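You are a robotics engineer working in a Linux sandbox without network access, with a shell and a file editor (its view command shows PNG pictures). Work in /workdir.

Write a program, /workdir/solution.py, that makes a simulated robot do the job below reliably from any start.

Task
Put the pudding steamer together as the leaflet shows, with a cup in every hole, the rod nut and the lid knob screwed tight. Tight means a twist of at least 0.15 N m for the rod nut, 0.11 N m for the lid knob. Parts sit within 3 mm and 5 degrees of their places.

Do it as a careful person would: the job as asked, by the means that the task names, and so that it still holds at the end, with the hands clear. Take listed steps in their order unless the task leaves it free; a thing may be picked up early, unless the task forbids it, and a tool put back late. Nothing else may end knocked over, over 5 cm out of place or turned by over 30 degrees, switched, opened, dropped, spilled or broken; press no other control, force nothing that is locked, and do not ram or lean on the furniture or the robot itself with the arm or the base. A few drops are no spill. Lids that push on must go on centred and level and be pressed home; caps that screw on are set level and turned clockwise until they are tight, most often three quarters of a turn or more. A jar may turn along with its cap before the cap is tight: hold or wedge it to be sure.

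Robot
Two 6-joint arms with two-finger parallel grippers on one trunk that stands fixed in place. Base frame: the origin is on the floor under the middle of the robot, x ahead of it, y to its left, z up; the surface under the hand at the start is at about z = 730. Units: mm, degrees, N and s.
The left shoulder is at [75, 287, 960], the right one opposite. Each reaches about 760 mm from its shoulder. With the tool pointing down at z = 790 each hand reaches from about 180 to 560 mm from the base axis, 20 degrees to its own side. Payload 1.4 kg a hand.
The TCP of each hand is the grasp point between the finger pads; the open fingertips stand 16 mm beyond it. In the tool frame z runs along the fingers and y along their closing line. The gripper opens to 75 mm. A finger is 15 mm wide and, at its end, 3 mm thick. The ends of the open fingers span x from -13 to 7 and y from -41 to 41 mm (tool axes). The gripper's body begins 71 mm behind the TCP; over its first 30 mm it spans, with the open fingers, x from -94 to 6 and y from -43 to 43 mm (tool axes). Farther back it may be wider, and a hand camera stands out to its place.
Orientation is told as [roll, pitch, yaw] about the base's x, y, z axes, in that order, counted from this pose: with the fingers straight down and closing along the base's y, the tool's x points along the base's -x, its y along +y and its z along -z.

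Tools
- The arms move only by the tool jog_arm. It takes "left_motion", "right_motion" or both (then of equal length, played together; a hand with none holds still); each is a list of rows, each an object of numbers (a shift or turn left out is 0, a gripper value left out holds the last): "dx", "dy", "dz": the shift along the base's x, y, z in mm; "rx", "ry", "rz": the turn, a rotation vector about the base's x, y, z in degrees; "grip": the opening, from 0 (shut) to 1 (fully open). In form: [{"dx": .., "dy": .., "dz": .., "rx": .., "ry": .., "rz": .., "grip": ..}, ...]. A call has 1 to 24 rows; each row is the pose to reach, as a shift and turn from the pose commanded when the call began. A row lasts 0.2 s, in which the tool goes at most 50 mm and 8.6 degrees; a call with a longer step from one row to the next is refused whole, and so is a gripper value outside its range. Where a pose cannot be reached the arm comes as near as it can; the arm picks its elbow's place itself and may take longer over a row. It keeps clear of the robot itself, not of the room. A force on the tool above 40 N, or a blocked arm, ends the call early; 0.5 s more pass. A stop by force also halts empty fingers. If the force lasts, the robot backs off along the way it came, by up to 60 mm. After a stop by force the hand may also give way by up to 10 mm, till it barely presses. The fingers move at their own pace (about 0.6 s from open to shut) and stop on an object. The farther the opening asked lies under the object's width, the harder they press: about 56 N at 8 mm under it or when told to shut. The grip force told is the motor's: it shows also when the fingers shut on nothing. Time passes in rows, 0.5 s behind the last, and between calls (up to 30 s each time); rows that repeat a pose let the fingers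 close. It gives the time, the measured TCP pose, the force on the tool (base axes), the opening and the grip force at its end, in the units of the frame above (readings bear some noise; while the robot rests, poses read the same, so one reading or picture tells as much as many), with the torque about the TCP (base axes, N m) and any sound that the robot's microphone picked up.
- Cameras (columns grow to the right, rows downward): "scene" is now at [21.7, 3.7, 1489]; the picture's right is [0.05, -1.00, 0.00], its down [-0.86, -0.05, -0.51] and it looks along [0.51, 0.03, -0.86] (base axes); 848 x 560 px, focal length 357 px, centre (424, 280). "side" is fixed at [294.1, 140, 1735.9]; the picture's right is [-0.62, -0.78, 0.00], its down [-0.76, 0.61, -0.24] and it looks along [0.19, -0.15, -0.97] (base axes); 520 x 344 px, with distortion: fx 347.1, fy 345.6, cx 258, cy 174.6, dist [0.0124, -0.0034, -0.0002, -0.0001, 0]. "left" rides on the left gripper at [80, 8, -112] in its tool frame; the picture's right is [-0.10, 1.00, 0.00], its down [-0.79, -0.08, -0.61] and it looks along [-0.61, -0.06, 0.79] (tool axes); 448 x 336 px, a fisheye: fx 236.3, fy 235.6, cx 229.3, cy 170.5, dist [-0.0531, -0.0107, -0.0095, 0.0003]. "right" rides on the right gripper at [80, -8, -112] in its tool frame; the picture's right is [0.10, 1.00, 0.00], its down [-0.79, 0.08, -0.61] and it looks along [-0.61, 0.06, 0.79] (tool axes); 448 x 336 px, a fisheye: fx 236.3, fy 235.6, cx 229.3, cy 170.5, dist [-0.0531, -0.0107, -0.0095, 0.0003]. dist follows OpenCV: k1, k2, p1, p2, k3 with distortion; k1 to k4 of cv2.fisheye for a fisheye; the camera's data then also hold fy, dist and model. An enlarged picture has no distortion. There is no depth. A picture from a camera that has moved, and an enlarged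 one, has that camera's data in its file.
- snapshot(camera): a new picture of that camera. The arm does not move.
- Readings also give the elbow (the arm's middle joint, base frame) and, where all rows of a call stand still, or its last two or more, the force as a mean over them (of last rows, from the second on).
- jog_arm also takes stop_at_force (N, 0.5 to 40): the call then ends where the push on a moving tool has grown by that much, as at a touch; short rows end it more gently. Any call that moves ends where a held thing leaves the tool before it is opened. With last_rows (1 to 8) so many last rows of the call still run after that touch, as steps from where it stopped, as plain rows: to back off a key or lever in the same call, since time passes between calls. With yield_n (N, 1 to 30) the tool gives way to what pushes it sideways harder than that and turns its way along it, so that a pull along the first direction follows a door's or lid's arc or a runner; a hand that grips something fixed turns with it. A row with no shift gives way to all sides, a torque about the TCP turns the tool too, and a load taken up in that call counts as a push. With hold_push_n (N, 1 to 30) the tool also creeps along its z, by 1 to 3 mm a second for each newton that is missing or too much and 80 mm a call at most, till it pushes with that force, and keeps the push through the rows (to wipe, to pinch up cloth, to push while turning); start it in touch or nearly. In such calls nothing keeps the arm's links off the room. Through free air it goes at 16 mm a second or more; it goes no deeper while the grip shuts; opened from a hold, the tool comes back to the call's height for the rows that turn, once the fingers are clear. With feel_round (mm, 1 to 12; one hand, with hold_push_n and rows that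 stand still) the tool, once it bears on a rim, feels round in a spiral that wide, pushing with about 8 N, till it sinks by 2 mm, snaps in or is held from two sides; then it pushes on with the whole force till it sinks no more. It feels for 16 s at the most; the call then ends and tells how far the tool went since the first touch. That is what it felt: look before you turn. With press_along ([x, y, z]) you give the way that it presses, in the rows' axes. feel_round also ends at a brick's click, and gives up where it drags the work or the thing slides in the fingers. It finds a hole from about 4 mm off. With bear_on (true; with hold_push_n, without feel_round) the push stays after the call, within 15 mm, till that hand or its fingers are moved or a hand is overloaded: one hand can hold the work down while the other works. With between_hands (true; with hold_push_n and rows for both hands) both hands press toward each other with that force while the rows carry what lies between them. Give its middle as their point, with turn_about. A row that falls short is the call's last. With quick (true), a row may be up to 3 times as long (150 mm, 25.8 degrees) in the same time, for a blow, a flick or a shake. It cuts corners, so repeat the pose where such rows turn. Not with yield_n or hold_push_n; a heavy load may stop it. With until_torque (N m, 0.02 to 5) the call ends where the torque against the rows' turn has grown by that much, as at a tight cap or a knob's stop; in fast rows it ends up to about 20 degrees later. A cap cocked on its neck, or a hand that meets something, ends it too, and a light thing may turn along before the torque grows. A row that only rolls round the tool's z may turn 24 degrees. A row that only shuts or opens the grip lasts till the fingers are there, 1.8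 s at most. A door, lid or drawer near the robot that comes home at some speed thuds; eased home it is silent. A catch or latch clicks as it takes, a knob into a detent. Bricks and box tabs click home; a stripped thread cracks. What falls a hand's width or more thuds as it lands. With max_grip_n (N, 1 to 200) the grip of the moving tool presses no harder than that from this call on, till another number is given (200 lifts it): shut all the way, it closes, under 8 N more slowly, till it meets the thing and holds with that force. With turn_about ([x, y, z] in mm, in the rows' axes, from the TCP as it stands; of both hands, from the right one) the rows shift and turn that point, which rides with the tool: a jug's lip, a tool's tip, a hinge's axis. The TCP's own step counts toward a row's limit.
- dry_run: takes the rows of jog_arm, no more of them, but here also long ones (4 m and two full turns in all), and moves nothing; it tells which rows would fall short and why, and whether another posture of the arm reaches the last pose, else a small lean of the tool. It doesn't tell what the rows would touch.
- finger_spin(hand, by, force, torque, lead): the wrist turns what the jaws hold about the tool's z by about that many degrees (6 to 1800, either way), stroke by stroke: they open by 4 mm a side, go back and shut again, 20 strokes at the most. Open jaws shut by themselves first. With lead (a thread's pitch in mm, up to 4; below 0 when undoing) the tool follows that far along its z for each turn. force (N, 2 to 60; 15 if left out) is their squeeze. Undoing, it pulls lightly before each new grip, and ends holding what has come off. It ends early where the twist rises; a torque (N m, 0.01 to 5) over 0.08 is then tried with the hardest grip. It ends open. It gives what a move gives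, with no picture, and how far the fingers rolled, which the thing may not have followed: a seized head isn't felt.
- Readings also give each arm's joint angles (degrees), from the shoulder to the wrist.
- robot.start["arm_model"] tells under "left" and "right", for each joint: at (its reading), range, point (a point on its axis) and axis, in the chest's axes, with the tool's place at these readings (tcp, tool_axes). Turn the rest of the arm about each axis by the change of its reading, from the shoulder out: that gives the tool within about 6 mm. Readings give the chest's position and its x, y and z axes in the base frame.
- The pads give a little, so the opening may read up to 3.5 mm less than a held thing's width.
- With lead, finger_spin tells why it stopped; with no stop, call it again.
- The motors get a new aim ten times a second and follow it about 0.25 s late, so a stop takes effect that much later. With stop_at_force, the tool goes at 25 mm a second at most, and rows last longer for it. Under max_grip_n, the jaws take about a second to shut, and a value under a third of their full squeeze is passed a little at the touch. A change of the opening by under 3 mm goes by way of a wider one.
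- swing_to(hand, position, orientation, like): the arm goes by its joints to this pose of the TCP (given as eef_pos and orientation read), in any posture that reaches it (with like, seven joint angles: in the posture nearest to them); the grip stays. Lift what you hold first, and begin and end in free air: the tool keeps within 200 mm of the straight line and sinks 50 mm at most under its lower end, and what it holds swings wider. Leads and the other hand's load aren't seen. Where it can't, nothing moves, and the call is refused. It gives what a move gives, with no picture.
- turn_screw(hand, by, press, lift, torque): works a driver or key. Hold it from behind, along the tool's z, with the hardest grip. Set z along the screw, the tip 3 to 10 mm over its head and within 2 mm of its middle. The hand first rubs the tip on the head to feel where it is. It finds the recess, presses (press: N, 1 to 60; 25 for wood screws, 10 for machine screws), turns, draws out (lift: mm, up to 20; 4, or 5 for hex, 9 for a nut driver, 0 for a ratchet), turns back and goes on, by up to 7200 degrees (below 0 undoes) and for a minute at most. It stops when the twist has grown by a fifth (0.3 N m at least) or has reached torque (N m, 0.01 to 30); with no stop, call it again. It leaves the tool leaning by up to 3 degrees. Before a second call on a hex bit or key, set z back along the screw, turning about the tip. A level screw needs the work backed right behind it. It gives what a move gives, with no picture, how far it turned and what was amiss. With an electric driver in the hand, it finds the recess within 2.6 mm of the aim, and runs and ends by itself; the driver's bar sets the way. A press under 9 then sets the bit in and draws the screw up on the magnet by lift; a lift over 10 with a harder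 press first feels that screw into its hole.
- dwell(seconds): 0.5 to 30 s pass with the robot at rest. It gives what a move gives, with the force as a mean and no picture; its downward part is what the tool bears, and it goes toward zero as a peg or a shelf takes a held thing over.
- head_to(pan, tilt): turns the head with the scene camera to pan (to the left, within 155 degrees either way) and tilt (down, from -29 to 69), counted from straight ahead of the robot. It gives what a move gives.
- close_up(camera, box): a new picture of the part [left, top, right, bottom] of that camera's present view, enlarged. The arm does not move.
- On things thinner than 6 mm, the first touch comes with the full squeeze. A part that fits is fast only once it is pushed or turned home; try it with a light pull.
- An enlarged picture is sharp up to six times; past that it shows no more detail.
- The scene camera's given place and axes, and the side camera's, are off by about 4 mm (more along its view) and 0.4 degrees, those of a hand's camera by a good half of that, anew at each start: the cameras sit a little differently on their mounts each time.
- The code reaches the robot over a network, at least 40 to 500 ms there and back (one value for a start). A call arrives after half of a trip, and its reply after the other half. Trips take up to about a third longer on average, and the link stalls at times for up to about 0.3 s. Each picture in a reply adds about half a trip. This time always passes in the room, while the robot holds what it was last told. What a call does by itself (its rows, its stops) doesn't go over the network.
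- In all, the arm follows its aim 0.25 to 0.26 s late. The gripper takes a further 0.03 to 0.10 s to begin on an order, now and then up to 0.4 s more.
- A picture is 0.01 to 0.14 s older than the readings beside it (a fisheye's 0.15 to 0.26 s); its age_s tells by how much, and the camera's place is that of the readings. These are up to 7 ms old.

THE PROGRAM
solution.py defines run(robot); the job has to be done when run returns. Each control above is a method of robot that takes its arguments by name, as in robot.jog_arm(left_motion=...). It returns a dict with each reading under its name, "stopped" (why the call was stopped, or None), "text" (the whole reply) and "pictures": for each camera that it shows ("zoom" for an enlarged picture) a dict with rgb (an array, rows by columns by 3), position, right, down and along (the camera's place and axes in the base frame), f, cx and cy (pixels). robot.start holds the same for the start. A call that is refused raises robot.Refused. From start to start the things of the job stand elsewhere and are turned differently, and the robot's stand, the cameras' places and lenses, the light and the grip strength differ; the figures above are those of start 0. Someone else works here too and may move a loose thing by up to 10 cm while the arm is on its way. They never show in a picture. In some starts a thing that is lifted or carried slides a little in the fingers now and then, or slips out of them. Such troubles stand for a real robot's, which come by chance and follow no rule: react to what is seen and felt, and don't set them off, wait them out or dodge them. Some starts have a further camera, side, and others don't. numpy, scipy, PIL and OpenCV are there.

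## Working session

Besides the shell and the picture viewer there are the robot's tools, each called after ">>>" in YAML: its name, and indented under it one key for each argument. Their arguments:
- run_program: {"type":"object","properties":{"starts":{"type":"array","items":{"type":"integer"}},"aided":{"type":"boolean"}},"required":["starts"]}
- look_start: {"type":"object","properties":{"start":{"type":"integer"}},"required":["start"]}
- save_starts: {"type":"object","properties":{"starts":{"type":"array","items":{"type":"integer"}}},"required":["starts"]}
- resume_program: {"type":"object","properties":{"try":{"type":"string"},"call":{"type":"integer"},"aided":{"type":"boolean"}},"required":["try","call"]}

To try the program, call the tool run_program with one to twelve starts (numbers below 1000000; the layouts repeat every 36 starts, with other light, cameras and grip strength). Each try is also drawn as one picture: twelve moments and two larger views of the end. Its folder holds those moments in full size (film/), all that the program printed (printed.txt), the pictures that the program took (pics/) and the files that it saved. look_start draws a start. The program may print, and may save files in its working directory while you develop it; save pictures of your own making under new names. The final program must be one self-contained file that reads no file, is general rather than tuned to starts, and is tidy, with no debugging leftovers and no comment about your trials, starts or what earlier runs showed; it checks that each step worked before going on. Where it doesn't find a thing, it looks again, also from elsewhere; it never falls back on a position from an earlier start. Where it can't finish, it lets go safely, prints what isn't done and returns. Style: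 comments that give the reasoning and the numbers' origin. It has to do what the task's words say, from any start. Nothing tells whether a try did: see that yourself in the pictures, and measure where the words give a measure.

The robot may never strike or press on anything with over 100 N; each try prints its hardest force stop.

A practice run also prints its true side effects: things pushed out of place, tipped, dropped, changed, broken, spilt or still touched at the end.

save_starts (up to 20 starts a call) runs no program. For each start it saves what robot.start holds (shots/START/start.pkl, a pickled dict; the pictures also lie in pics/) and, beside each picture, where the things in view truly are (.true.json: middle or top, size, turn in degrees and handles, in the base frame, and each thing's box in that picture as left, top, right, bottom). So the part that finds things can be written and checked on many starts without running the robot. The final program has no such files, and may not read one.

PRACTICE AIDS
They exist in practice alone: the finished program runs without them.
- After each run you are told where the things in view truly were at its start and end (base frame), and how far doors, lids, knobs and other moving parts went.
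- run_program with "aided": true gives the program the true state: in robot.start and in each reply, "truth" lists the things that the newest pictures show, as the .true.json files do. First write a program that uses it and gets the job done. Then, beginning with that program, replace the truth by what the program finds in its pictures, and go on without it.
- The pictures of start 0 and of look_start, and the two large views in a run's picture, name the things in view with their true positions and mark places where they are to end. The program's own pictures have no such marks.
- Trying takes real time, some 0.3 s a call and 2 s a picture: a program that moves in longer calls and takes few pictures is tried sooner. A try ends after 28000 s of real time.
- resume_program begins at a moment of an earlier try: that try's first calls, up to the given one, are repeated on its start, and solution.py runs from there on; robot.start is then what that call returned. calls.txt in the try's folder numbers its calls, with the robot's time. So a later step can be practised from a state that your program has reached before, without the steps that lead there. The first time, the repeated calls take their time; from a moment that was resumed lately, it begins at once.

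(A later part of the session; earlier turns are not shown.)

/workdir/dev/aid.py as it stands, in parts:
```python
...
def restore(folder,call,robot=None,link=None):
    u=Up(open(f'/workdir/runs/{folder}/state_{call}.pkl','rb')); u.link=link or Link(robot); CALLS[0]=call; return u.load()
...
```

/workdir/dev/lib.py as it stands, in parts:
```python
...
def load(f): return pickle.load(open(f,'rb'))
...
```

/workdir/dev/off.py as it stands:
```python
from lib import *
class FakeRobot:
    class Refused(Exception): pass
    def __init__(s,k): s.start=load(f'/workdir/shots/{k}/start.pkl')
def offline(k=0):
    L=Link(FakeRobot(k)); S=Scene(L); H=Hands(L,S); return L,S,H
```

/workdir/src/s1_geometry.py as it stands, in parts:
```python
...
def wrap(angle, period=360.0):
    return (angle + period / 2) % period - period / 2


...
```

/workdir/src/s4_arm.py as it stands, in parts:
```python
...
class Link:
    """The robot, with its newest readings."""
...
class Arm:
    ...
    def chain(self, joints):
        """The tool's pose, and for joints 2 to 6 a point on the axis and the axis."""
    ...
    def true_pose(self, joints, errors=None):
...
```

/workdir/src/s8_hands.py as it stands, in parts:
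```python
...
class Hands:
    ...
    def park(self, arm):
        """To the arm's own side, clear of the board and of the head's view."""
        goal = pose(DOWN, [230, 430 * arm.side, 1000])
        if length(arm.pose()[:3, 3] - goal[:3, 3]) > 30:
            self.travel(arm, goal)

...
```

View /workdir/runs/029_start6/film.png

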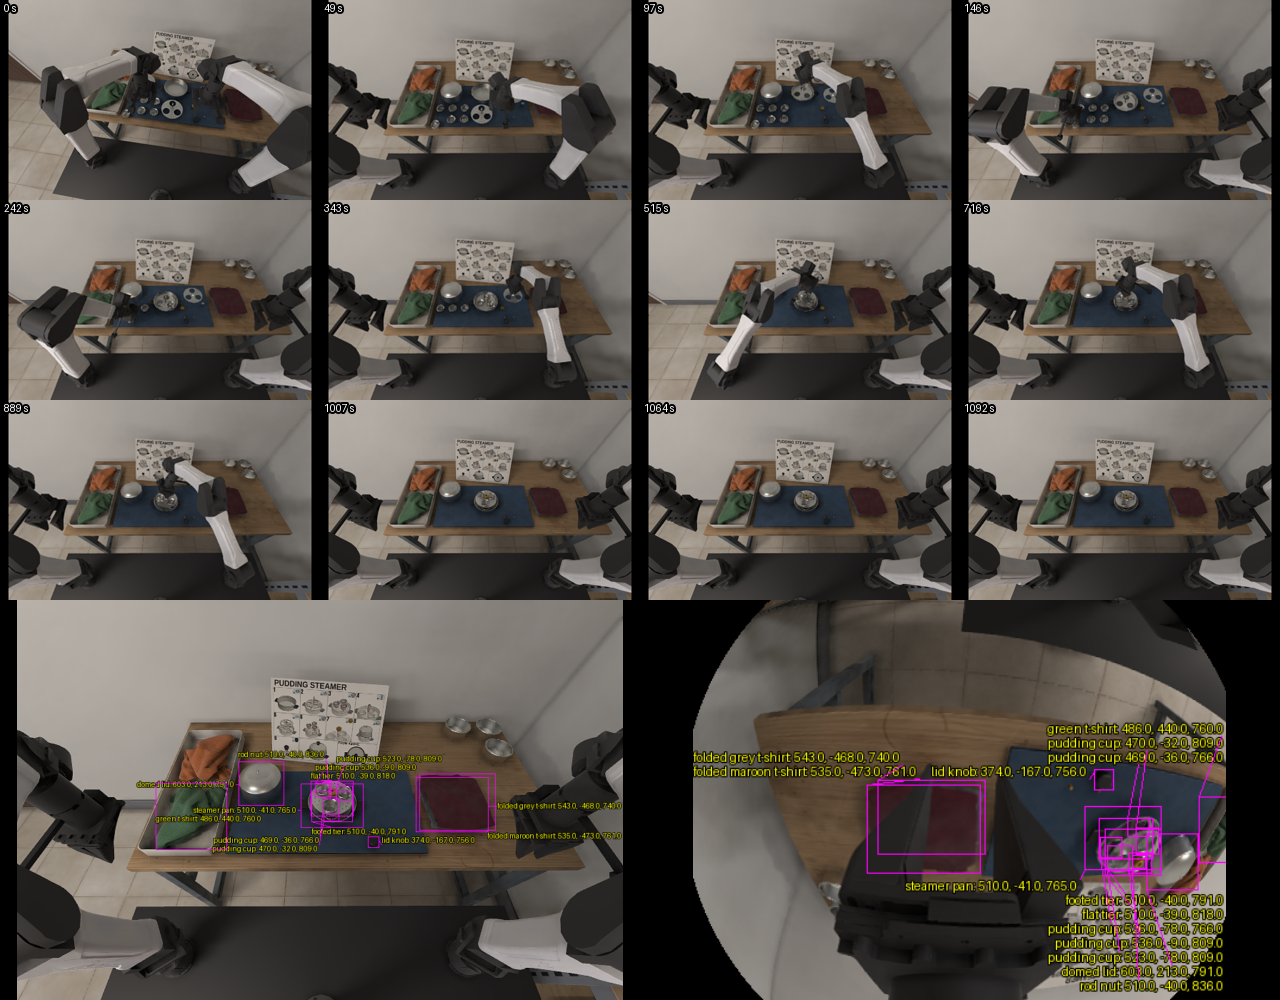

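```bash
cd /workdir/runs; show(){ awk -v a=$2 -v b=$3 '$1>=a && $1<=b' $1/log.txt | cut -c1-${4:-210}; }; show 029_start6 239 248; echo; show 029_start6 588 607; echo; show 029_start10 686 694; echo; show 029_start8 860 868
```

```text
 239   * 0239_065_locate cam [0.0 -0.1 0.1 -0.1 -0.1 -0.1] boar:56:0.96 pan:206:0.82 lid:175:0.90 nut:86:0.85 cup:117:0.53 cup:118:0.61 cup:91:0.51 foot:150:0.73 cup:66:0.73 cup:124:0.64 cup:46:0.74 tube:14:0.2
 239   look_at= flat[512.2 -37.3 818.0]l1 e[1.2 1.7 -1.0]t0
 239 put= pan[511.8 -38.0 764.6]l0 e[0.8 -0.0 -0.4]t0; flat[513.5 -38.0 818.3]l0 e[2.5 1.0 -0.7]t0
 239 ===== seat 6 cup clock 369 real 552
 239 pick cup [462.1 261.4 757.6] lean 0.00 l20/0 cost 8.68
 240   travel= r-0/37 [230.0 -430.0 1000.0] miss [1.7 0.1 3.9 -0.1 -0.5 0.1]
 241   travel= l20/0 [460.0 261.6 810.1] miss [-0.7 0.1 -0.4 -0.3 0.4 -0.2]
 243   * 0243_066_locate cam [-1.1 -1.0 -0.3 0.2 -0.4 0.3] boar:37:0.97 pan:75:0.69 lid:74:0.84 cup:112:0.40 cup:119:0.53 cup:212:0.81 foot:44:0.41 cup:55:0.42 cup:51:0.33 cup:51:0.45 tube:18:0.28 flat:240:0.41
 243   look_at= cup[463.2 260.9 757.6]l0 e[0.2 -2.1 -0.4]t0
 244   land= approach miss [-0.5 -0.3 0.2 -0.1 0.1 0.1] F [0.5 -0.4 1.5] Tz 0.07 w 66.60
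 245   slide= approach [461.1 261.1 784.8] miss [0.2 0.1 0.4 -0.1 0.1 0.1] F [-0.5 0.2 0.7] Tz 0.02 w 66.60
 247   * 0247_067_locate cam [-0.1 -1.5 0.4 0.1 0.2 0.2] boar:25:1.00 pan:70:0.64 lid:44:0.95 cup:113:0.48 cup:98:0.56 cup:208:0.79 foot:22:0.14 cup:37:0.43 cup:28:0.64 cup:64:0.42 tube:20:0.45 flat:191:0.38 pa
 247   look_at= cup[463.2 260.9 757.6]l0 e[0.2 -2.1 -0.4]t0
 248   grip= 0 15 F [0.4 0.1 -0.2] Tz 0.04 w 58.80
 248   !! TROUBLE in pick the fingers closed to 59 mm on the cup
 248 ===== take_stock clock 385 real 577

 588   * 0588_128_locate cam [0.3 -0.3 -0.6 -0.0 0.1 0.0] boar:58:0.97 pan:159:0.85 foot:41:0.78 flat:305:0.84 lid:149:0.87 cup:136:0.70 cup:242:0.74 cup:220:0.65 nut:130:0.87 cup[0.5 1.0 0.0 0.0 0.0 0.6] cup[1
 588 shift_stack= pan[512.2 -41.3 764.6]l0 e[2.2 -0.3 -0.4]t0; foot[512.4 -40.5 791.3]l0 e[2.4 -0.5 0.3]t0
 588 ===== seat 10 lid clock 981 real 1483
 588 pick lid [596.0 201.5 790.0] lean 0.00 l35/0 cost 8.43
 589   travel= r-0/37 [230.0 -430.0 1000.0] miss [2.8 2.8 13.4 0.5 -2.0 -0.1]
 590   travel= l35/0 [591.7 202.3 874.9] miss [2.0 -0.8 2.5 -0.2 -0.2 -0.2]
 592   * 0592_129_locate cam [-0.5 1.1 0.2 0.2 -0.2 0.0] boar:55:0.95 pan:39:0.79 foot:9:0.60 cup:37:0.30 flat:33:0.76 lid:226:0.74 cup:60:0.37 foot[0.5 3.2 0.0 0.0 0.0 0.2] cup[0.4 3.3 0.0 0.0 0.0 0.2] cup[0.4
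 592   look_at= lid[596.8 200.4 790.0]l0 e[1.8 -1.6 -1.0]t0
 593   land= approach miss [0.9 0.5 1.6 -0.0 -0.0 0.2] F [-0.2 0.3 1.0] Tz -0.01 w 22.20
 594   slide= approach [592.6 201.1 845.4] miss [1.0 0.6 2.0 0.0 -0.1 -0.0] F [-0.2 0.7 0.8] Tz 0.03 w 22.20
 596   * 0596_130_locate cam [0.3 -0.9 0.4 0.1 0.1 0.1] boar:50:1.00 pan:39:0.82 foot:11:0.82 cup:36:0.36 flat:21:0.90 lid:233:0.78 cup:58:0.43 pan[0.1 1.2 0.0 0.0 0.0 0.4] foot[-1.1 3.5 0.0 0.0 0.0 2.4] cup[-2
 596   look_at= lid[597.2 200.6 790.0]l0 e[2.2 -1.4 -1.0]t0
 597   grip= 0 200 F [-0.9 0.4 -0.2] Tz 0.01 w 4.40
 598   slide= pick [594.4 201.0 882.7] miss [-4.1 1.2 -8.6 0.1 1.8 -0.3] F [-0.8 -0.2 -1.8] Tz 0.01 w 4.40
 600   * 0600_131_inspect_held lid:215:0.82
 600 put lid [512.8 -39.5 776.0]
 601   !! jog_arm stopped in row 12 (left hand): the held thing left the tool; the commanded pose is now the measured one ['heard: thud', 'stopped in row 12 (left hand): the held thing left the tool; the comman
 601   !! TROUBLE in travel the left arm stopped: stopped in row 12 (left hand): the held thing left the tool; the commanded pose is now the measured one
 601 ===== take_stock clock 1002 real 1502
 602 travel= l-0/-37 [230.0 430.0 1000.0] miss [-0.5 0.5 -0.8 0.3 0.3 0.1]
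 602 survey
 607   * 0607_132_head_picture cam [0.0 0.0 0.0 0.0 0.0 0.0] boar:128:0.92 boar[2.8 0.2 0.0 0.0 0.0 0.0]
 607   * 0607_133_follow_stack cam [0.0 0.0 0.0 0.0 0.0 0.0] pan:121:0.86 foot:56:0.54 cup:51:0.18 flat:152:0.47 cup:93:0.69 cup:107:0.80 cup:97:0.72 nut:67:0.88 pan[-2.0 -2.4 0.0 0.0 0.0 0.0] foot[-1.0 -7.2 0.
 607   * 0607_134_follow_stack cam [0.0 0.0 0.0 0.0 0.0 0.0] pan:121:0.86 foot:63:0.59 cup:43:0.26 flat:153:0.84 cup:74:0.80 cup:107:0.85 cup:94:0.71 nut:67:0.93 pan[-1.7 -2.4 0.0 0.0 0.0 0.2] foot[-1.0 -7.1 0.
 607 survey= pan[511.1 -41.9 764.6]l0 e[1.1 -0.9 -0.4]t0; foot[510.8 -40.9 791.3]l0 e[0.8 -0.9 0.3]t0; cup[541.9 -14.2 766.2]l0 e[8.9 -6.2 0.2]t0; cup[518.3 -81.2 766.2]l0 e[-7.7 -3.2 0.2]t0; tube[510.8 -40.9 7
 607 ===== seat 2 cup clock 1007 real 1521
 607 ===== take_stock clock 1007 real 1521
 607 survey

 686   travel= r10/70 [494.4 -120.0 931.4] miss [0.9 -0.1 1.4 0.2 -0.0 -0.0]
 688   * 0688_156_locate cam [0.6 -0.5 0.0 0.1 0.1 -0.0] boar:49:0.98 pan:26:0.92 lid:136:0.98 knob:188:0.67 pan[-0.4 1.0 0.0 0.0 0.0 -0.0] foot[-0.4 1.0 0.0 0.0 0.0 -0.0] cup[-0.4 1.0 0.0 0.0 0.0 -0.0]
 688   look_at= knob[493.3 -117.5 880.9]l0 e[5.3 2.5 -1.1]t0 over seat [0.0 0.0 3.7]
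 689   land= approach miss [0.8 0.1 -1.3 0.3 -0.0 0.1] F [0.6 0.2 0.3] Tz -0.01 w 48.50
 690   slide= approach [493.3 -118.0 894.4] miss [1.2 0.2 0.2 0.3 -0.2 0.2] F [1.7 1.0 0.3] Tz 0.02 w 48.50
 692   * 0692_157_locate cam [0.2 0.2 -0.2 0.2 0.0 0.0] boar:41:1.00 pan:23:0.96 lid:120:0.99 knob:190:0.61 lid[0.3 -1.2 0.0 0.0 0.0 0.0] knob[0.3 -1.2 0.0 0.0 0.0 0.0]
 692   look_at= knob[493.6 -118.6 880.9]l0 e[5.6 1.4 -1.1]t0 over seat [0.0 0.0 3.7]
 693   slide= screw [493.6 -119.2 894.4] miss [1.2 1.2 0.1 0.4 -0.2 0.2] F [1.2 0.1 0.8] Tz -0.05 w 48.50
 694   grip= 0 18 F [1.6 1.1 -0.6] Tz 0.00 w 39.30
 694   !! TROUBLE in screw the fingers closed to 39 mm on the knob
 694 ===== take_stock clock 1095 real 1590

 860     follow tighten press 15 miss [-2.9 1.3 -10.4 -0.4 0.7 2.2] F [1.5 -0.4 12.5] Tz 0.25 w 30.40
 861     follow tighten press 15 miss [-3.5 0.8 -10.7 -0.6 0.9 2.1] F [-0.7 -0.8 11.4] Tz 0.19 w 30.40
 861   tighten= 0 0.17
 862   slide= screw [505.4 -13.9 890.0] miss [0.3 1.1 -4.1 0.1 -0.0 0.5] F [0.2 -0.9 -1.1] Tz 0.03 w 30.40
 863   grip= 45 F [-0.3 -0.4 -0.3] Tz 0.00 w 45.50
 864   follow screw press 0 miss [0.1 0.8 -1.7 -0.1 0.0 -0.1] F [-0.1 -0.7 -0.4] Tz 0.02 w 45.50
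 866   * 0866_175_locate cam [0.3 0.3 0.4 0.1 -0.0 0.0] boar:36:1.00 pan:14:1.00 lid:95:0.93 knob:186:0.67 pan[-1.4 -1.8 0.0 0.0 0.0 0.0] foot[-1.4 -1.8 0.0 0.0 0.0 0.0] cup[-1.5 -1.8 0.0 0.0 0.0 0.0]
 866   look_at= knob[507.7 -13.5 877.4]l0 e[-8.3 -0.5 -0.6]t0 over seat [0.0 0.0 0.2]
 867   slide= screw [508.0 -17.9 929.8] miss [0.5 -0.1 -0.0 -0.1 -0.1 -0.0] F [-1.3 -0.9 -0.6] Tz 0.00 w 45.50
 867 ===== take_stock clock 1564 real 2145
 868 !! jog_arm stopped in row 18 (right hand): the force on the tool passed its limit at 40 N (the readings are from after the stop); the commanded pose is now the measured one []
 868 !! TROUBLE in travel the right arm stopped: stopped in row 18 (right hand): the force on the tool passed its limit at 40 N (the readings are from after the stop); the commanded pose is now the measured one
 868 ===== take_stock clock 1569 real 2148
 868 survey
```

```bash
cd /workdir/runs; show(){ awk -v a=$2 -v b=$3 '$1>=a && $1<=b' $1/log.txt | cut -c1-${4:-210}; }; show 029_start8 0 37 330 | grep -v travel; echo; grep -E 'look_at=|put=|shift_stack=|=====' 029_start8/log.txt | awk '$1>=600' | cut -c1-130 | head -60
```

```text
   0 ===== take_stock clock 0 real 0
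   3 survey
   8   * 0008_001_head_picture cam [0.0 0.0 6.9 0.1 0.1 0.0] boar:128:0.84 boar[2.1 0.4 0.0 0.0 0.0 0.0]
   8 survey= pan[684.3 39.0 764.6]l0 e[-8.7 1.0 -0.4]t0; lid[686.6 260.4 790.0]l0 e[-9.4 0.4 -1.0]t0; foot[507.8 4.2 788.7]l0 e[-6.2 1.2 0.7]t0; flat[687.9 -182.9 750.0]l0 e[-6.1 1.1 0.0]t0; nut[451.1 -222.3 750.9]l0 e[-4.9 -0.3 -0.1]t0; cup[522.3 158.1 757.7]l0 e[-7.7 1.1 -0.3]t0; cup[556.0 239.3 757.6]l0 e[-8.0 0.3 -0.4]t0; cu
   8 calibrate left
  11   * 0011_002_find_fingers cam [-2.8 -2.2 1.0 -0.0 -0.1 0.1] g:194:0.73
  12   * 0012_003_locate cam [3.1 9.4 7.2 2.1 3.7 -4.9] boar:57:0.89 lid:21:0.43 foot:109:0.95 nut:62:0.63 cup:109:0.57 cup:108:0.61 cup:20:0.70 cup:95:0.73 cup:94:0.67 cup:120:0.66 knob:98:0.60 tube:73:0.42
  14   * 0014_004_locate cam [-1.9 -1.2 -1.4 0.2 -0.6 0.7] boar:53:0.96 pan:132:0.58 lid:130:0.71 foot:308:0.85 flat:326:0.64 nut:67:0.61 cup:108:0.66 cup:119:0.66 cup:40:0.75 cup:116:0.79 knob:96:0.58
  16   * 0016_005_locate cam [0.3 0.6 0.3 0.1 -0.1 -0.1] boar:65:0.95 pan:91:0.64 lid:30:0.83 foot:317:0.94 flat:326:0.65 cup:120:0.62 cup:66:0.58 cup:72:0.54 cup:115:0.70 cup:117:0.74 cup:119:0.76 knob:95:0.67 tube:85:0.61
  16 calibrate right
  20   * 0020_006_find_fingers cam [3.0 -0.1 1.6 -0.0 -0.1 0.2] g:197:0.80
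  21   * 0021_007_locate cam [3.4 -3.9 8.0 -1.4 3.2 3.1] boar:44:0.80 foot:78:0.91 flat:111:0.72 nut:62:0.74 cup:45:0.53 cup:34:0.44 cup:82:0.38 cup:116:0.56 cup:108:0.44 cup:111:0.67 knob:94:0.67
  23   * 0023_008_locate cam [-0.1 -2.6 -1.0 -0.1 -0.2 -0.1] boar:59:0.86 pan:120:0.65 lid:128:0.80 foot:329:0.80 flat:331:0.83 cup:76:0.46 cup:64:0.31 cup:20:0.40 cup:65:0.48 cup:106:0.39 knob:92:0.59 tube:77:0.40
  25   * 0025_009_locate cam [0.5 3.5 1.6 -0.4 -0.0 -0.5] boar:65:0.94 pan:87:0.61 lid:120:0.78 foot:244:0.03 flat:272:0.57 nut:69:0.86 cup:116:0.52 cup:108:0.37 cup:115:0.47 cup:74:0.62 cup:113:0.59 cup:67:0.75 knob:96:0.56 tube:11:0.55
  25 ===== seat 0 footed tier clock 53 real 83
  25 pick footed tier [507.8 4.2 788.7] lean 0.00 l50/0 cost 10.82
  29   * 0029_010_locate cam [-0.3 -1.4 1.2 -0.2 -0.4 0.2] boar:77:0.96 pan:251:0.67 lid:25:0.76 foot:534:0.04 flat:580:0.63 nut:76:0.62 knob:96:0.64 tube:168:0.47 pan[0.1 0.8 0.0 0.0 0.0 1.0] foot[2.6 1.8 0.0 0.0 0.0 0.4]
  29   !! TROUBLE in look_at the footed tier is not where it was expected: 4% of its edges are seen
  29 ===== take_stock clock 63 real 93
  30 slide= free [501.5 5.6 873.1] miss [-0.8 -0.9 -0.1 0.0 -0.0 -0.1] F [-1.2 0.7 -0.5] Tz -0.03 w 23.80
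  31 grip= 23.80 F [-1.0 -0.5 -0.1] Tz -0.01 w 23.80
  32 survey
  37   * 0037_011_head_picture cam [0.0 0.0 0.0 0.0 0.0 0.0] boar:128:0.82
  37   * 0037_012_follow_stack cam [0.0 0.0 0.0 0.0 0.0 0.0] pan:174:0.71 pan[-0.1 -0.8 0.0 0.0 0.0 -0.9]
  37   * 0037_013_follow_stack cam [0.0 0.0 0.0 0.0 0.0 0.0] pan:174:0.82
  37 survey= pan[684.6 39.2 764.6]l0 e[-8.4 1.2 -0.4]t0; lid[686.7 260.3 790.0]l0 e[-9.3 0.3 -1.0]t0; flat[688.0 -182.8 750.0]l0 e[-6.0 1.2 0.0]t0; nut[451.1 -222.3 750.9]l0 e[-4.9 -0.3 -0.1]t0; cup[522.3 158.2 757.7]l0 e[-7.7 1.2 -0.3]t0; cup[556.0 239.3 757.6]l0 e[-8.0 0.3 -0.4]t0; cup[554.9 320.0 757.6]l0 e[-9.1 0.0 -0.4]t0; 
  37 ===== seat 0 footed tier clock 71 real 104
  37 pick footed tier [535.1 -80.3 788.7] lean 0.00 l50/0 cost 11.18

 606   look_at= nut[513.6 -9.6 836.1]l0 e[-7.4 0.4 0.1]t0 over seat [0.0 0.0 1.0]
 621   look_at= nut[511.9 -10.0 836.0]l0 e[-7.1 -0.0 0.0]t0 over seat [0.0 0.0 0.9]
 622 ===== seat 10 lid clock 1112 real 1578
 625   look_at= nut[509.8 -9.2 835.8]l0 e[-9.2 0.8 -0.2]t0 over seat [0.0 0.0 0.7]
 630   look_at= nut[510.3 -10.2 835.7]l0 e[-8.7 -0.2 -0.3]t0 over seat [0.0 0.0 0.6]
 645 shift_stack= pan[510.7 -6.6 764.6]l0 e[-9.3 0.4 -0.4]t0; foot[511.2 -6.7 791.3]l0 e[-8.8 0.3 0.3]t0
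 645 ===== seat 10 lid clock 1146 real 1618
 649   look_at= lid[687.7 261.0 790.0]l0 e[-8.3 1.0 -1.0]t0
 653   look_at= lid[687.7 262.1 790.0]l0 e[-8.3 2.1 -1.0]t0
 681   look_at= lid[511.3 -7.3 825.4]l1 e[-7.7 0.7 0.4]t0
 681 put= pan[511.8 -5.6 764.6]l0 e[-8.2 1.4 -0.4]t0; lid[511.7 -8.4 825.0]l0 e[-7.3 -0.4 0.0]t0
 681 ===== seat 11 knob clock 1204 real 1670
 686   look_at= knob[425.1 -115.0 743.6]l0 e[-3.9 1.0 -0.4]t0
 692   look_at= knob[424.6 -115.8 743.6]l0 e[-4.4 0.2 -0.4]t0
 723   look_at= knob[511.3 -7.7 880.7]l0 e[-8.7 0.3 -1.3]t0
 723 put= pan[510.8 -7.1 764.6]l0 e[-9.2 -0.1 -0.4]t0; knob[510.5 -7.8 880.7]l0 e[-9.5 0.2 -1.3]t0
 723 ===== seat 11 knob clock 1279 real 1745
 726   look_at= knob[510.9 -8.0 881.3]l0 e[-9.1 0.0 -0.7]t0 over seat [0.0 0.0 4.1]
 731   look_at= knob[510.2 -8.6 881.5]l0 e[-9.8 -0.6 -0.5]t0 over seat [0.0 0.0 4.3]
 741   look_at= knob[510.5 -9.7 881.2]l0 e[-9.5 -0.7 0.2]t0 over seat [0.0 0.0 4.0]
 751   look_at= knob[510.1 -9.7 880.9]l0 e[-8.9 -0.7 -0.1]t0 over seat [0.0 0.0 3.7]
 761   look_at= knob[510.0 -9.9 880.5]l0 e[-9.0 -0.9 -0.5]t0 over seat [0.0 0.0 3.3]
 771   look_at= knob[509.8 -10.1 880.3]l0 e[-9.2 -1.1 0.3]t0 over seat [0.0 0.0 3.1]
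 781   look_at= knob[509.8 -10.6 879.9]l0 e[-9.2 -1.6 -0.1]t0 over seat [0.0 0.0 2.7]
 791   look_at= knob[510.0 -11.0 879.6]l0 e[-9.0 -1.0 -0.4]t0 over seat [0.0 0.0 2.4]
 801   look_at= knob[509.9 -11.0 879.3]l0 e[-9.1 -1.0 0.3]t0 over seat [0.0 0.0 2.1]
 811   look_at= knob[510.3 -10.5 879.7]l0 e[-7.7 -0.5 0.7]t0 over seat [0.0 0.0 2.5]
 821   look_at= knob[509.0 -11.6 878.2]l0 e[-9.0 -0.6 -0.8]t0 over seat [0.0 0.0 1.0]
 831   look_at= knob[509.0 -11.4 878.1]l0 e[-9.0 -0.4 0.1]t0 over seat [0.0 0.0 0.9]
 852   look_at= knob[509.0 -11.5 878.0]l0 e[-9.0 -0.5 0.0]t0 over seat [0.0 0.0 0.8]
 866   look_at= knob[507.7 -13.5 877.4]l0 e[-8.3 -0.5 -0.6]t0 over seat [0.0 0.0 0.2]
 867 ===== take_stock clock 1564 real 2145
 868 ===== take_stock clock 1569 real 2148
 873 ===== take_stock clock 1569 real 2154
 878 ===== end clock 1569 real 2160
```

```bash
cd /workdir/runs; show(){ awk -v a=$2 -v b=$3 '$1>=a && $1<=b' $1/log.txt | cut -c1-${4:-210}; }; show 029_start10 168 214 230
```

```text
 168   * 0168_051_locate cam [0.3 -0.2 -0.2 -0.1 0.1 0.0] boar:21:0.90 lid:125:0.75 pan:147:0.73 flat:99:1.00 cup:106:0.55 cup:25:0.76 foot:200:0.88 cup:103:0.76 cup:150:0.83 cup:146:0.76 tube:130:0.74 foot[-1.0 -0.6 0.0 0.0 0.0 0
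 168   look_at= tube[494.6 -120.3 789.2]l0 e[6.6 1.7 -0.8]t0
 168 put= pan[495.5 -118.4 764.6]l0 e[5.5 1.6 -0.4]t0; tube[494.3 -120.0 790.1]l0 e[6.3 2.0 0.1]t0
 168 ===== seat 5 flat tier clock 254 real 370
 168 pick flat tier [495.8 -341.5 750.0] lean 0.00 r10/0 cost 6.13
 169   travel= r10/0 [495.3 -341.4 795.0] miss [-0.2 -2.1 -0.7 0.0 0.3 -0.0]
 171   * 0171_052_locate cam [0.8 0.1 -0.1 -0.1 -0.2 -0.1] boar:43:1.00 pan:71:0.87 flat:620:0.87 foot:46:0.54 cup:87:0.60 cup:33:0.61 pan[0.3 -1.2 0.0 0.0 0.0 -0.3] foot[0.9 -0.5 0.0 0.0 0.0 -0.8] cup[0.8 -1.1 0.0 0.0 0.0 -0.8]
 171   look_at= flat[496.4 -340.9 750.0]l0 e[6.4 1.1 0.0]t0
 174   land= approach miss [0.6 0.4 -0.4 0.2 -0.1 -0.2] F [-2.5 0.2 0.7] Tz 0.03 w 32.30
 175   slide= approach [495.8 -340.8 763.0] miss [0.9 -1.2 -0.6 0.1 0.1 -0.2] F [0.4 1.0 0.7] Tz -0.03 w 32.30
 177   * 0177_053_locate cam [0.3 -0.0 0.0 0.0 0.0 -0.0] boar:37:1.00 pan:65:0.71 flat:542:0.84 foot:18:0.56 cup:60:0.60 cup:9:0.30 foot[0.0 -0.3 0.0 0.0 0.0 -0.8] cup[-0.1 -0.8 0.0 0.0 0.0 -0.8] cup[0.6 -0.1 0.0 0.0 0.0 -0.8]
 177   look_at= flat[496.4 -340.9 750.0]l0 e[6.4 1.1 0.0]t0
 178   grip= 0 200 F [-0.7 0.7 -0.1] Tz 0.00 w 16.80
 179   slide= pick [497.1 -341.4 797.9] miss [-1.5 -0.1 -3.3 0.1 0.6 0.0] F [1.3 -0.8 -0.9] Tz -0.03 w 16.80
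 181   * 0181_054_inspect_held flat:532:0.90
 181 put flat tier [495.2 -120.7 810.1]
 182   travel= r10/-42 [495.7 -121.0 895.1] miss [0.1 0.8 0.3 -0.1 0.5 0.0]
 183   land= put miss [-0.4 -0.7 -3.7 -0.3 0.8 0.0] F [0.5 0.6 -0.8] Tz -0.01 w 16.80
 185   * 0185_055_inspect_held flat:532:0.84
 185   * 0185_056_locate cam [1.0 -0.6 -0.3 0.2 0.0 0.0] boar:43:0.98 lid:79:0.87 pan:226:0.78 foot:236:0.94 cup:28:0.86 cup:66:0.59 cup:38:0.74 foot[-0.3 0.7 0.0 0.0 0.0 1.3] cup[-0.1 1.6 0.0 0.0 0.0 1.3] cup[-1.2 0.4 0.0 0.0 0.0
 187   land= put miss [0.9 1.2 0.3 0.0 -0.0 0.1] F [-0.2 -0.1 -0.9] Tz 0.00 w 16.80
 189   * 0189_057_inspect_held flat:532:0.84
 189   * 0189_058_locate cam [0.1 -0.2 0.6 0.0 -0.0 0.0] boar:38:1.00 lid:72:0.94 pan:218:0.75 foot:242:0.93 cup:32:0.78 cup:44:0.64 cup:48:0.75
 189   pass_gate 27.70 0.80 False
 194     land= pass_gate miss [-1.4 -0.6 -1.6 0.0 -0.2 -0.0] F [0.2 -0.1 -0.8] Tz 0.00 w 16.80
 195     slide= pass_gate [495.6 -120.5 848.2] miss [-0.1 0.3 1.0 0.2 0.1 -0.0] F [0.5 1.2 -0.7] Tz -0.02 w 16.80
 195   pass_gate= [0.0 0.0 0.0]
 196   slide= put [495.6 -120.5 826.5] miss [-0.3 1.4 19.5 0.3 -0.0 0.1] F [0.6 -0.6 13.8] Tz -0.02 w 16.80
 196   !! TROUBLE in put the flat tier is stuck 15 mm above its seat
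 196 ===== take_stock clock 295 real 436
 196 set_down r10/0 [460.1 -348.2 742.2] 0.14
 197   travel= r10/0 [460.6 -348.3 787.6] miss [-0.2 1.6 0.6 0.3 0.1 -0.0]
 198   * 0198_059_locate cam [1.9 1.2 0.6 -0.2 0.2 -0.3] boar:24:1.00 pan:75:0.80 foot:35:0.54 cup:86:0.49 cup:45:0.64 tube:21:0.67
 200   land= set_down miss [-1.7 1.5 -1.7 0.3 0.0 0.0] F [0.1 0.0 -0.6] Tz -0.01 w 16.80
 201   slide= set_down [460.6 -348.3 759.6] miss [-0.8 -0.6 4.3 0.2 0.4 -0.1] F [-1.0 0.3 1.3] Tz -0.04 w 16.80
 202   slide= let_go [459.9 -348.8 763.9] miss [1.2 -0.9 2.5 -0.0 0.0 -0.0] F [-1.0 0.0 -1.4] Tz -0.02 w 16.80
 203   grip= 32 F [0.4 0.1 -0.3] Tz 0.02 w 31.70
 204   slide= let_go [461.9 -349.7 806.1] miss [2.3 -1.2 3.5 0.1 -0.1 -0.1] F [3.0 -0.7 -0.3] Tz -0.04 w 31.70
 206   * 0206_060_locate cam [0.1 0.5 -0.4 -0.1 0.1 0.1] boar:36:1.00 pan:82:0.93 foot:49:0.57 cup:88:0.55 cup:11:0.73 cup:70:0.47 tube:45:0.38 flat:646:0.50 pan[0.9 -0.7 0.0 0.0 0.0 -0.2] foot[0.9 -1.5 0.0 0.0 0.0 1.0] cup[1.0 -0
 206   look_at= flat[459.3 -349.5 750.2]l0 e[6.3 1.5 0.2]t0
 207 travel= r-0/37 [230.0 -430.0 1000.0] miss [2.6 -0.6 2.2 -0.1 -0.2 0.4]
 207 survey
 214   * 0214_061_head_picture cam [0.0 0.0 0.0 0.0 0.0 0.0] boar:128:0.93 boar[1.5 0.1 0.0 0.0 0.0 -0.2]
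 214   * 0214_062_follow_stack cam [0.0 0.0 0.0 0.0 0.0 0.0] pan:171:0.76 foot:165:0.77 cup:93:0.53 cup:108:0.59 cup:108:0.82 tube:79:0.34 pan[-1.7 0.5 0.0 0.0 0.0 0.2] foot[-2.8 0.9 0.0 0.0 0.0 -0.5] cup[-2.9 0.5 0.0 0.0 0.0 -0.5
 214   * 0214_063_follow_stack cam [0.0 0.0 0.0 0.0 0.0 0.0] pan:171:0.77 foot:166:0.81 cup:93:0.84 cup:108:0.86 cup:108:0.86 tube:64:0.61 pan[-1.5 0.5 0.0 0.0 0.0 0.2] foot[-2.7 1.1 0.0 0.0 0.0 -0.5] cup[-2.8 0.7 0.0 0.0 0.0 -0.5
 214 survey= pan[496.1 -119.4 764.6]l0 e[6.1 0.6 -0.4]t0; foot[493.2 -120.6 791.1]l0 e[6.2 0.4 0.1]t0; cup[533.3 -129.3 765.9]l0 e[5.3 -0.3 -0.1]t0; cup[480.7 -81.6 765.9]l0 e[5.7 0.4 -0.1]t0; cup[465.7 -151.0 765.9]l0 e[5.7 1.0 -
 214 ===== seat 5 flat tier clock 314 real 471
 214 pick flat tier [458.7 -350.2 750.2] lean 0.14 r10/-0 cost 5.97
```

```bash
cd /workdir/dev; cat > t17.py <<'E'
import os; os.chdir('/tmp')
from aid import *
from off import *
L=Link(FakeRobot(8)); J=restore('029_start8',867,link=L); H=J.hands; a=H.arms[1]
a.joints=lambda:a.target
def fol(ps,pace,grip):
    for j in ps: print(j.round(0),a.true_pose(j)[:3,3].round(0),a.chain(j)[1][1].round(0))
a.follow=fol
print(a.target); H.park(a)
J=restore('029_start8',868,link=L); print(J.hands.arms[1].target)
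E
python t17.py; ls /workdir/runs/029_start8/film; tail -14 /workdir/runs/029_start8/calls.txt
```

```text
[ 26.16  54.44  37.47  69.51  57.69 -58.98]
[ 26.  55.  34.  72.  58. -59.] [508. -18. 936.] [ 273. -195. 1110.]
[ 19.  48.  43.  72.  62. -55.] [515. -95. 955.] [ 263. -230. 1138.]
[ 12.  40.  52.  73.  66. -51.] [ 507. -170.  971.] [ 246. -261. 1162.]
[  5.  32.  61.  74.  70. -47.] [ 483. -240.  984.] [ 221. -287. 1183.]
[ -2.  25.  70.  74.  74. -43.] [ 447. -301.  995.] [ 190. -306. 1200.]
[-10.  17.  79.  75.  78. -40.] [ 401. -352. 1002.] [ 155. -316. 1212.]
[-17.   9.  88.  76.  82. -36.] [ 347. -391. 1005.] [ 120. -318. 1220.]
[-24.   2.  97.  76.  86. -32.] [ 289. -417. 1004.] [  85. -311. 1224.]
[-31.  -6. 107.  77.  90. -28.] [ 230. -430. 1000.] [  53. -296. 1222.]
[-31.  -6. 107.  77.  90. -28.] [ 230. -430. 1000.] [  53. -296. 1222.]
[-29.07  -3.81 104.    76.84  89.15 -29.03]
00_0s.png
01_64s.png
02_110s.png
03_160s.png
04_262s.png
05_404s.png
06_604s.png
07_794s.png
08_984s.png
09_1152s.png
10_1420s.png
11_1575s.png
865 1561.4 s snapshot
866 1561.8 s close_up
867 1564.5 s jog_arm
868 1569.0 s jog_arm
869 1569.3 s snapshot
870 1569.9 s close_up
871 1570.5 s close_up
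872 1570.9 s close_up
873 1571.5 s close_up
874 1572.9 s snapshot
875 1573.5 s close_up
876 1574.0 s close_up
877 1574.5 s close_up
878 1575.0 s close_up
```

View /workdir/runs/029_start8/film.png

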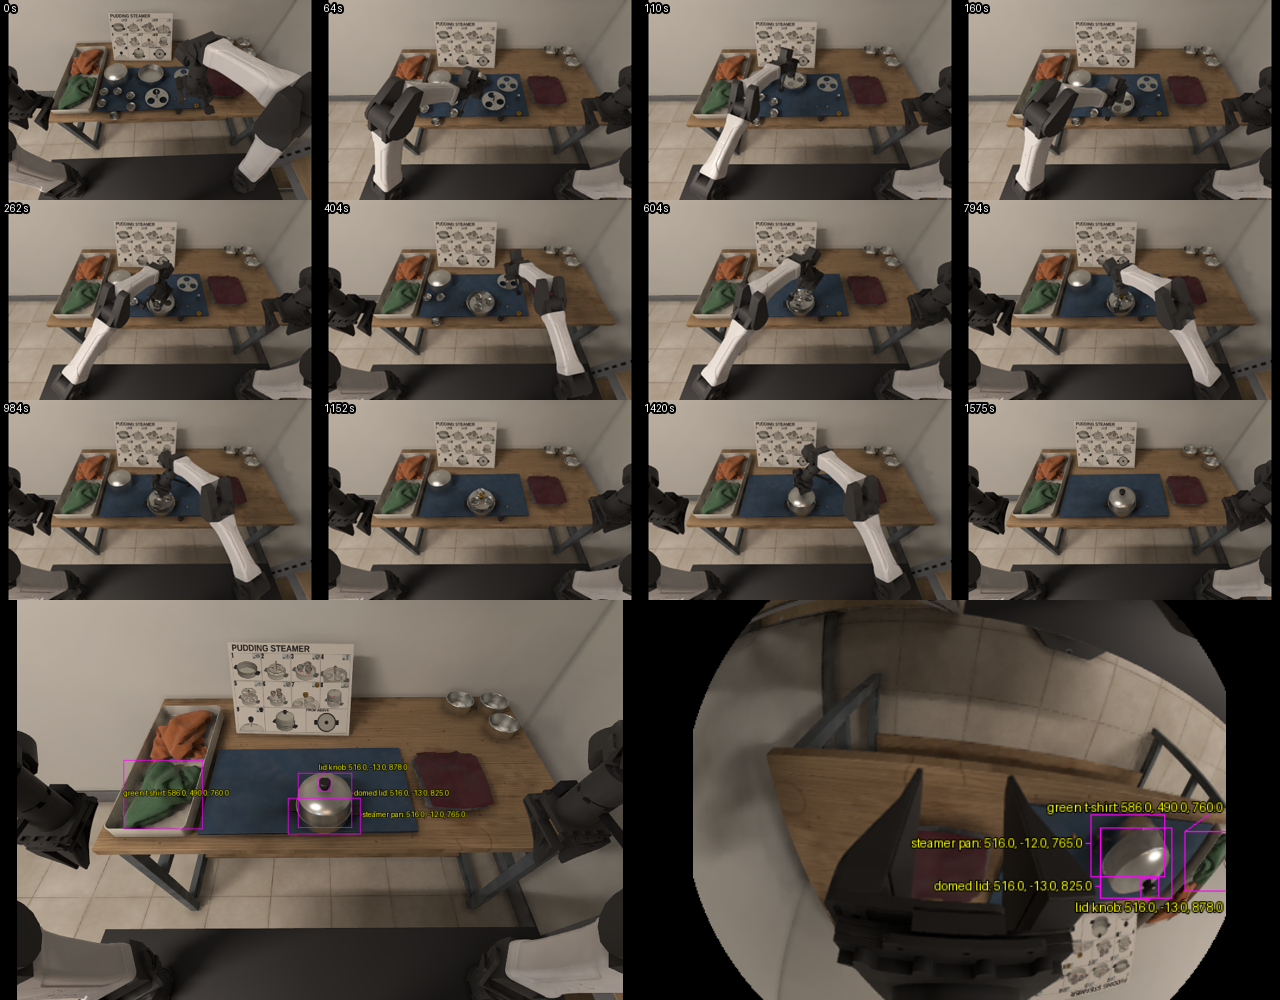

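```bash
cd /workdir/dev; cat > hist.py <<'E'
from lib import *
import glob
for r in sys.argv[1:]:
    print(r); last=None; row=[]
    marks={int(l.split()[0]):l.split('=====')[1].split('clock')[0].strip() for l in open(f'/workdir/runs/{r}/log.txt') if '=====' in l}
    for f in sorted(glob.glob(f'/workdir/runs/{r}/0*.pkl')):
        c=int(f.split('/')[-1][:4]); T={t['name']:t for t in load(f)['truth'] or []}
        if all(n in T for n in ('steamer pan','footed tier','flat tier')) and T['flat tier']['centre'][2]==818:
            p,a,b=(T[n] for n in ('steamer pan','footed tier','flat tier'))
            s=f"({a['centre'][0]-p['centre'][0]:.0f},{a['centre'][1]-p['centre'][1]:.0f}) y{a['yaw']:.0f} d{wrap(b['yaw']-a['yaw'],120):.0f}"
            if s!=last: row.append(f"{c}[{marks[max(k for k in marks if k<c)].split()[-1]}] {s}"); last=s
    print('  '+'; '.join(row))
E
python hist.py 029_start6 029_start8 029_start10 029_start1; cd ../runs; for r in 029_start6 029_start8 029_start10 029_start1; do echo $r; grep -E 'tighten= |over seat|^ *[0-9]+ screw' $r/log.txt | sed -E 's/.*over seat \[.* (-?[0-9.]+)\]/\1/; s/.*tighten= (.*)/T(\1)/; s/^ *[0-9]+ screw/\n/' | tr '\n' ' '; echo; done
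```

```text
029_start6
  551[nut] (0,-3) y-126 d-4; 565[nut] (-1,-2) y-157 d-4; 576[lid] (-2,-1) y-156 d-5; 588[lid] (0,1) y-156 d-4
029_start8
  606[nut] (1,-3) y-65 d0; 621[nut] (-1,-3) y-84 d-2; 633[lid] (-2,-2) y-84 d-2; 645[lid] (0,0) y-85 d-1; 751[knob] (0,1) y-85 d-1; 771[knob] (0,0) y-85 d-1; 781[knob] (1,0) y-85 d-1; 811[knob] (0,1) y-85 d-1; 831[knob] (0,0) y-85 d-1; 866[knob] (0,1) y-90 d-2
029_start10
  573[nut] (3,-2) y-110 d0; 586[nut] (2,-1) y-142 d-1; 598[lid] (2,-2) y-141 d-2; 608[lid] (-3,0) y-142 d-1; 636[lid] (-3,0) y-141 d-1; 762[knob] (-2,0) y-141 d-1; 772[knob] (-3,0) y-141 d-1; 836[knob] (-3,0) y-142 d-1
029_start1
  539[nut] (-2,-1) y85 d-2; 551[nut] (-2,-3) y68 d-3; 572[lid] (-1,2) y69 d-3; 583[lid] (-2,2) y69 d-3; 593[lid] (0,0) y69 d-3; 639[lid] (1,-1) y69 d-3; 698[knob] (1,-1) y68 d-2; 718[knob] (2,-1) y68 d-3; 748[knob] (1,-1) y68 d-3; 791[knob] (2,-1) y68 d-3; 813[knob] (1,-1) y68 d-3
029_start6
0.1 0.2   nut 8.0 8.0 7.4 7.0 6.5 6.0 5.5 5.1 4.5 4.1 3.6 3.1 2.5 2.0 1.5 1.1 0.6 T(20 0.21) 0.4 0.9 0.8 
029_start8
0.3 0.1 0.2   nut 7.8 7.9 7.9 7.5 7.3 7.2 6.5 6.0 5.6 5.3 5.2 4.5 4.2 3.7 3.3 3.0 2.4 2.0 1.7 1.3 1.0 T(0 0.20) 0.9 0.7 0.6   knob 4.1 4.3 4.0 3.7 3.3 3.1 2.7 2.4 2.1 2.5 1.0 0.9 T(-60 0.03) 0.8 T(0 0.17) 0.2 
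029_start10
  nut 7.8 7.9 7.4 6.9 6.4 6.0 5.4 5.0 4.5 3.9 3.5 3.0 2.4 1.9 1.6 1.0 T(-70 0.11) 0.9 T(30 0.25) 1.0 0.1 0.0   knob 3.7 3.7   knob 4.3 4.0 3.2 2.6 2.5 2.1 1.9 1.1 1.0 0.6 T(-70 0.03) 0.2 T(-50 0.18) -0.1 
029_start1
0.6 0.4   nut 7.8 7.6 7.1 6.6 6.1 5.8 5.2 4.7 4.2 3.8 3.2 2.7 2.2 1.6 1.1 0.7 T(-70 0.08) 0.4 T(40 0.24) 0.3 -0.1 -0.0 -0.1 -0.1   knob 4.1 4.2 3.6 3.4 3.2 2.4 1.8 1.8 1.5 0.8 T(-70 0.03) 0.6 T(-60 0.16) 0.3 
```

```bash
cd /workdir/dev; cat > hist.py <<'E'
from lib import *
import glob
for r in sys.argv[1:]:
    print(r); last={}; row=[]
    marks={int(l.split()[0]):l.split('=====')[1].split('clock')[0].strip() for l in open(f'/workdir/runs/{r}/log.txt') if '=====' in l}
    for f in sorted(glob.glob(f'/workdir/runs/{r}/0*.pkl')):
        c=int(f.split('/')[-1][:4]); T={t['name']:t for t in load(f)['truth'] or []}; m=marks[max(k for k in marks if k<c)]
        if 'knob' in m: break
        if m!=last.get('m'): row.append(f'\n   [{m[5:]}]' if 'nut' in m or 'flat' in m or 'lid' in m else f'[{m[5:]}]'); last['m']=m
        for n,z in (('footed tier',791),('flat tier',818)):
            if n in T and T[n]['centre'][2]==z and T[n]['yaw']!=last.get(n): last[n]=T[n]['yaw']; row.append(f"{c}:{n[:2]}{wrap(T[n]['yaw'],120):.0f}")
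    print('  '+' '.join(row))
E
python hist.py 029_start6 029_start8 029_start10 029_start1
```

```text
029_start6
  [stock] [0 footed tier] 59:fo19 [1 cup] 84:fo18 [2 cup] [3 cup] [4 tube] 
   [5 flat tier] [6 cup] [stock] [6 cup] [7 cup] [8 cup] 
   [9 nut] 431:fo17 451:fo16 461:fo15 481:fo14 491:fo13 511:fo12 541:fo10 551:fo-6 551:fl-10 565:fo-37 565:fl-41 
   [10 lid] 576:fo-36 588:fl-40 [stock]
029_start8
  [stock] [0 footed tier] [stock] [0 footed tier] 70:fo-59 [1 cup] [2 cup] 163:fo-58 [3 cup] [4 tube] 
   [5 flat tier] [6 cup] [stock] [6 cup] [7 cup] [8 cup] 
   [9 nut] 436:fo-59 446:fo-60 506:fo59 526:fo58 566:fo56 596:fo55 606:fl55 621:fo36 621:fl34 
   [10 lid] 645:fo35
029_start10
  [stock] [0 footed tier] 59:fo17 [1 cup] 87:fo18 [2 cup] [3 cup] [4 tube] 
   [5 flat tier] [stock] 
   [5 flat tier] [6 cup] [7 cup] [8 cup] 
   [9 nut] 419:fo17 449:fo16 479:fo15 519:fo14 539:fo13 573:fo10 573:fl10 586:fo-22 586:fl-23 
   [10 lid] 598:fo-21 608:fo-22 636:fo-21 636:fl-22
029_start1
  [stock] [0 footed tier] 58:fo-20 [1 cup] [2 cup] [3 cup] [stock] [3 cup] [4 tube] 
   [5 flat tier] [6 cup] [7 cup] [8 cup] 
   [9 nut] 368:fo-22 405:fo-26 425:fo-27 455:fo-28 475:fo-29 485:fo-31 505:fo-32 539:fo-35 539:fl-37 551:fo-52 551:fl-55 
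   [10 lid] 572:fo-51 572:fl-54
```

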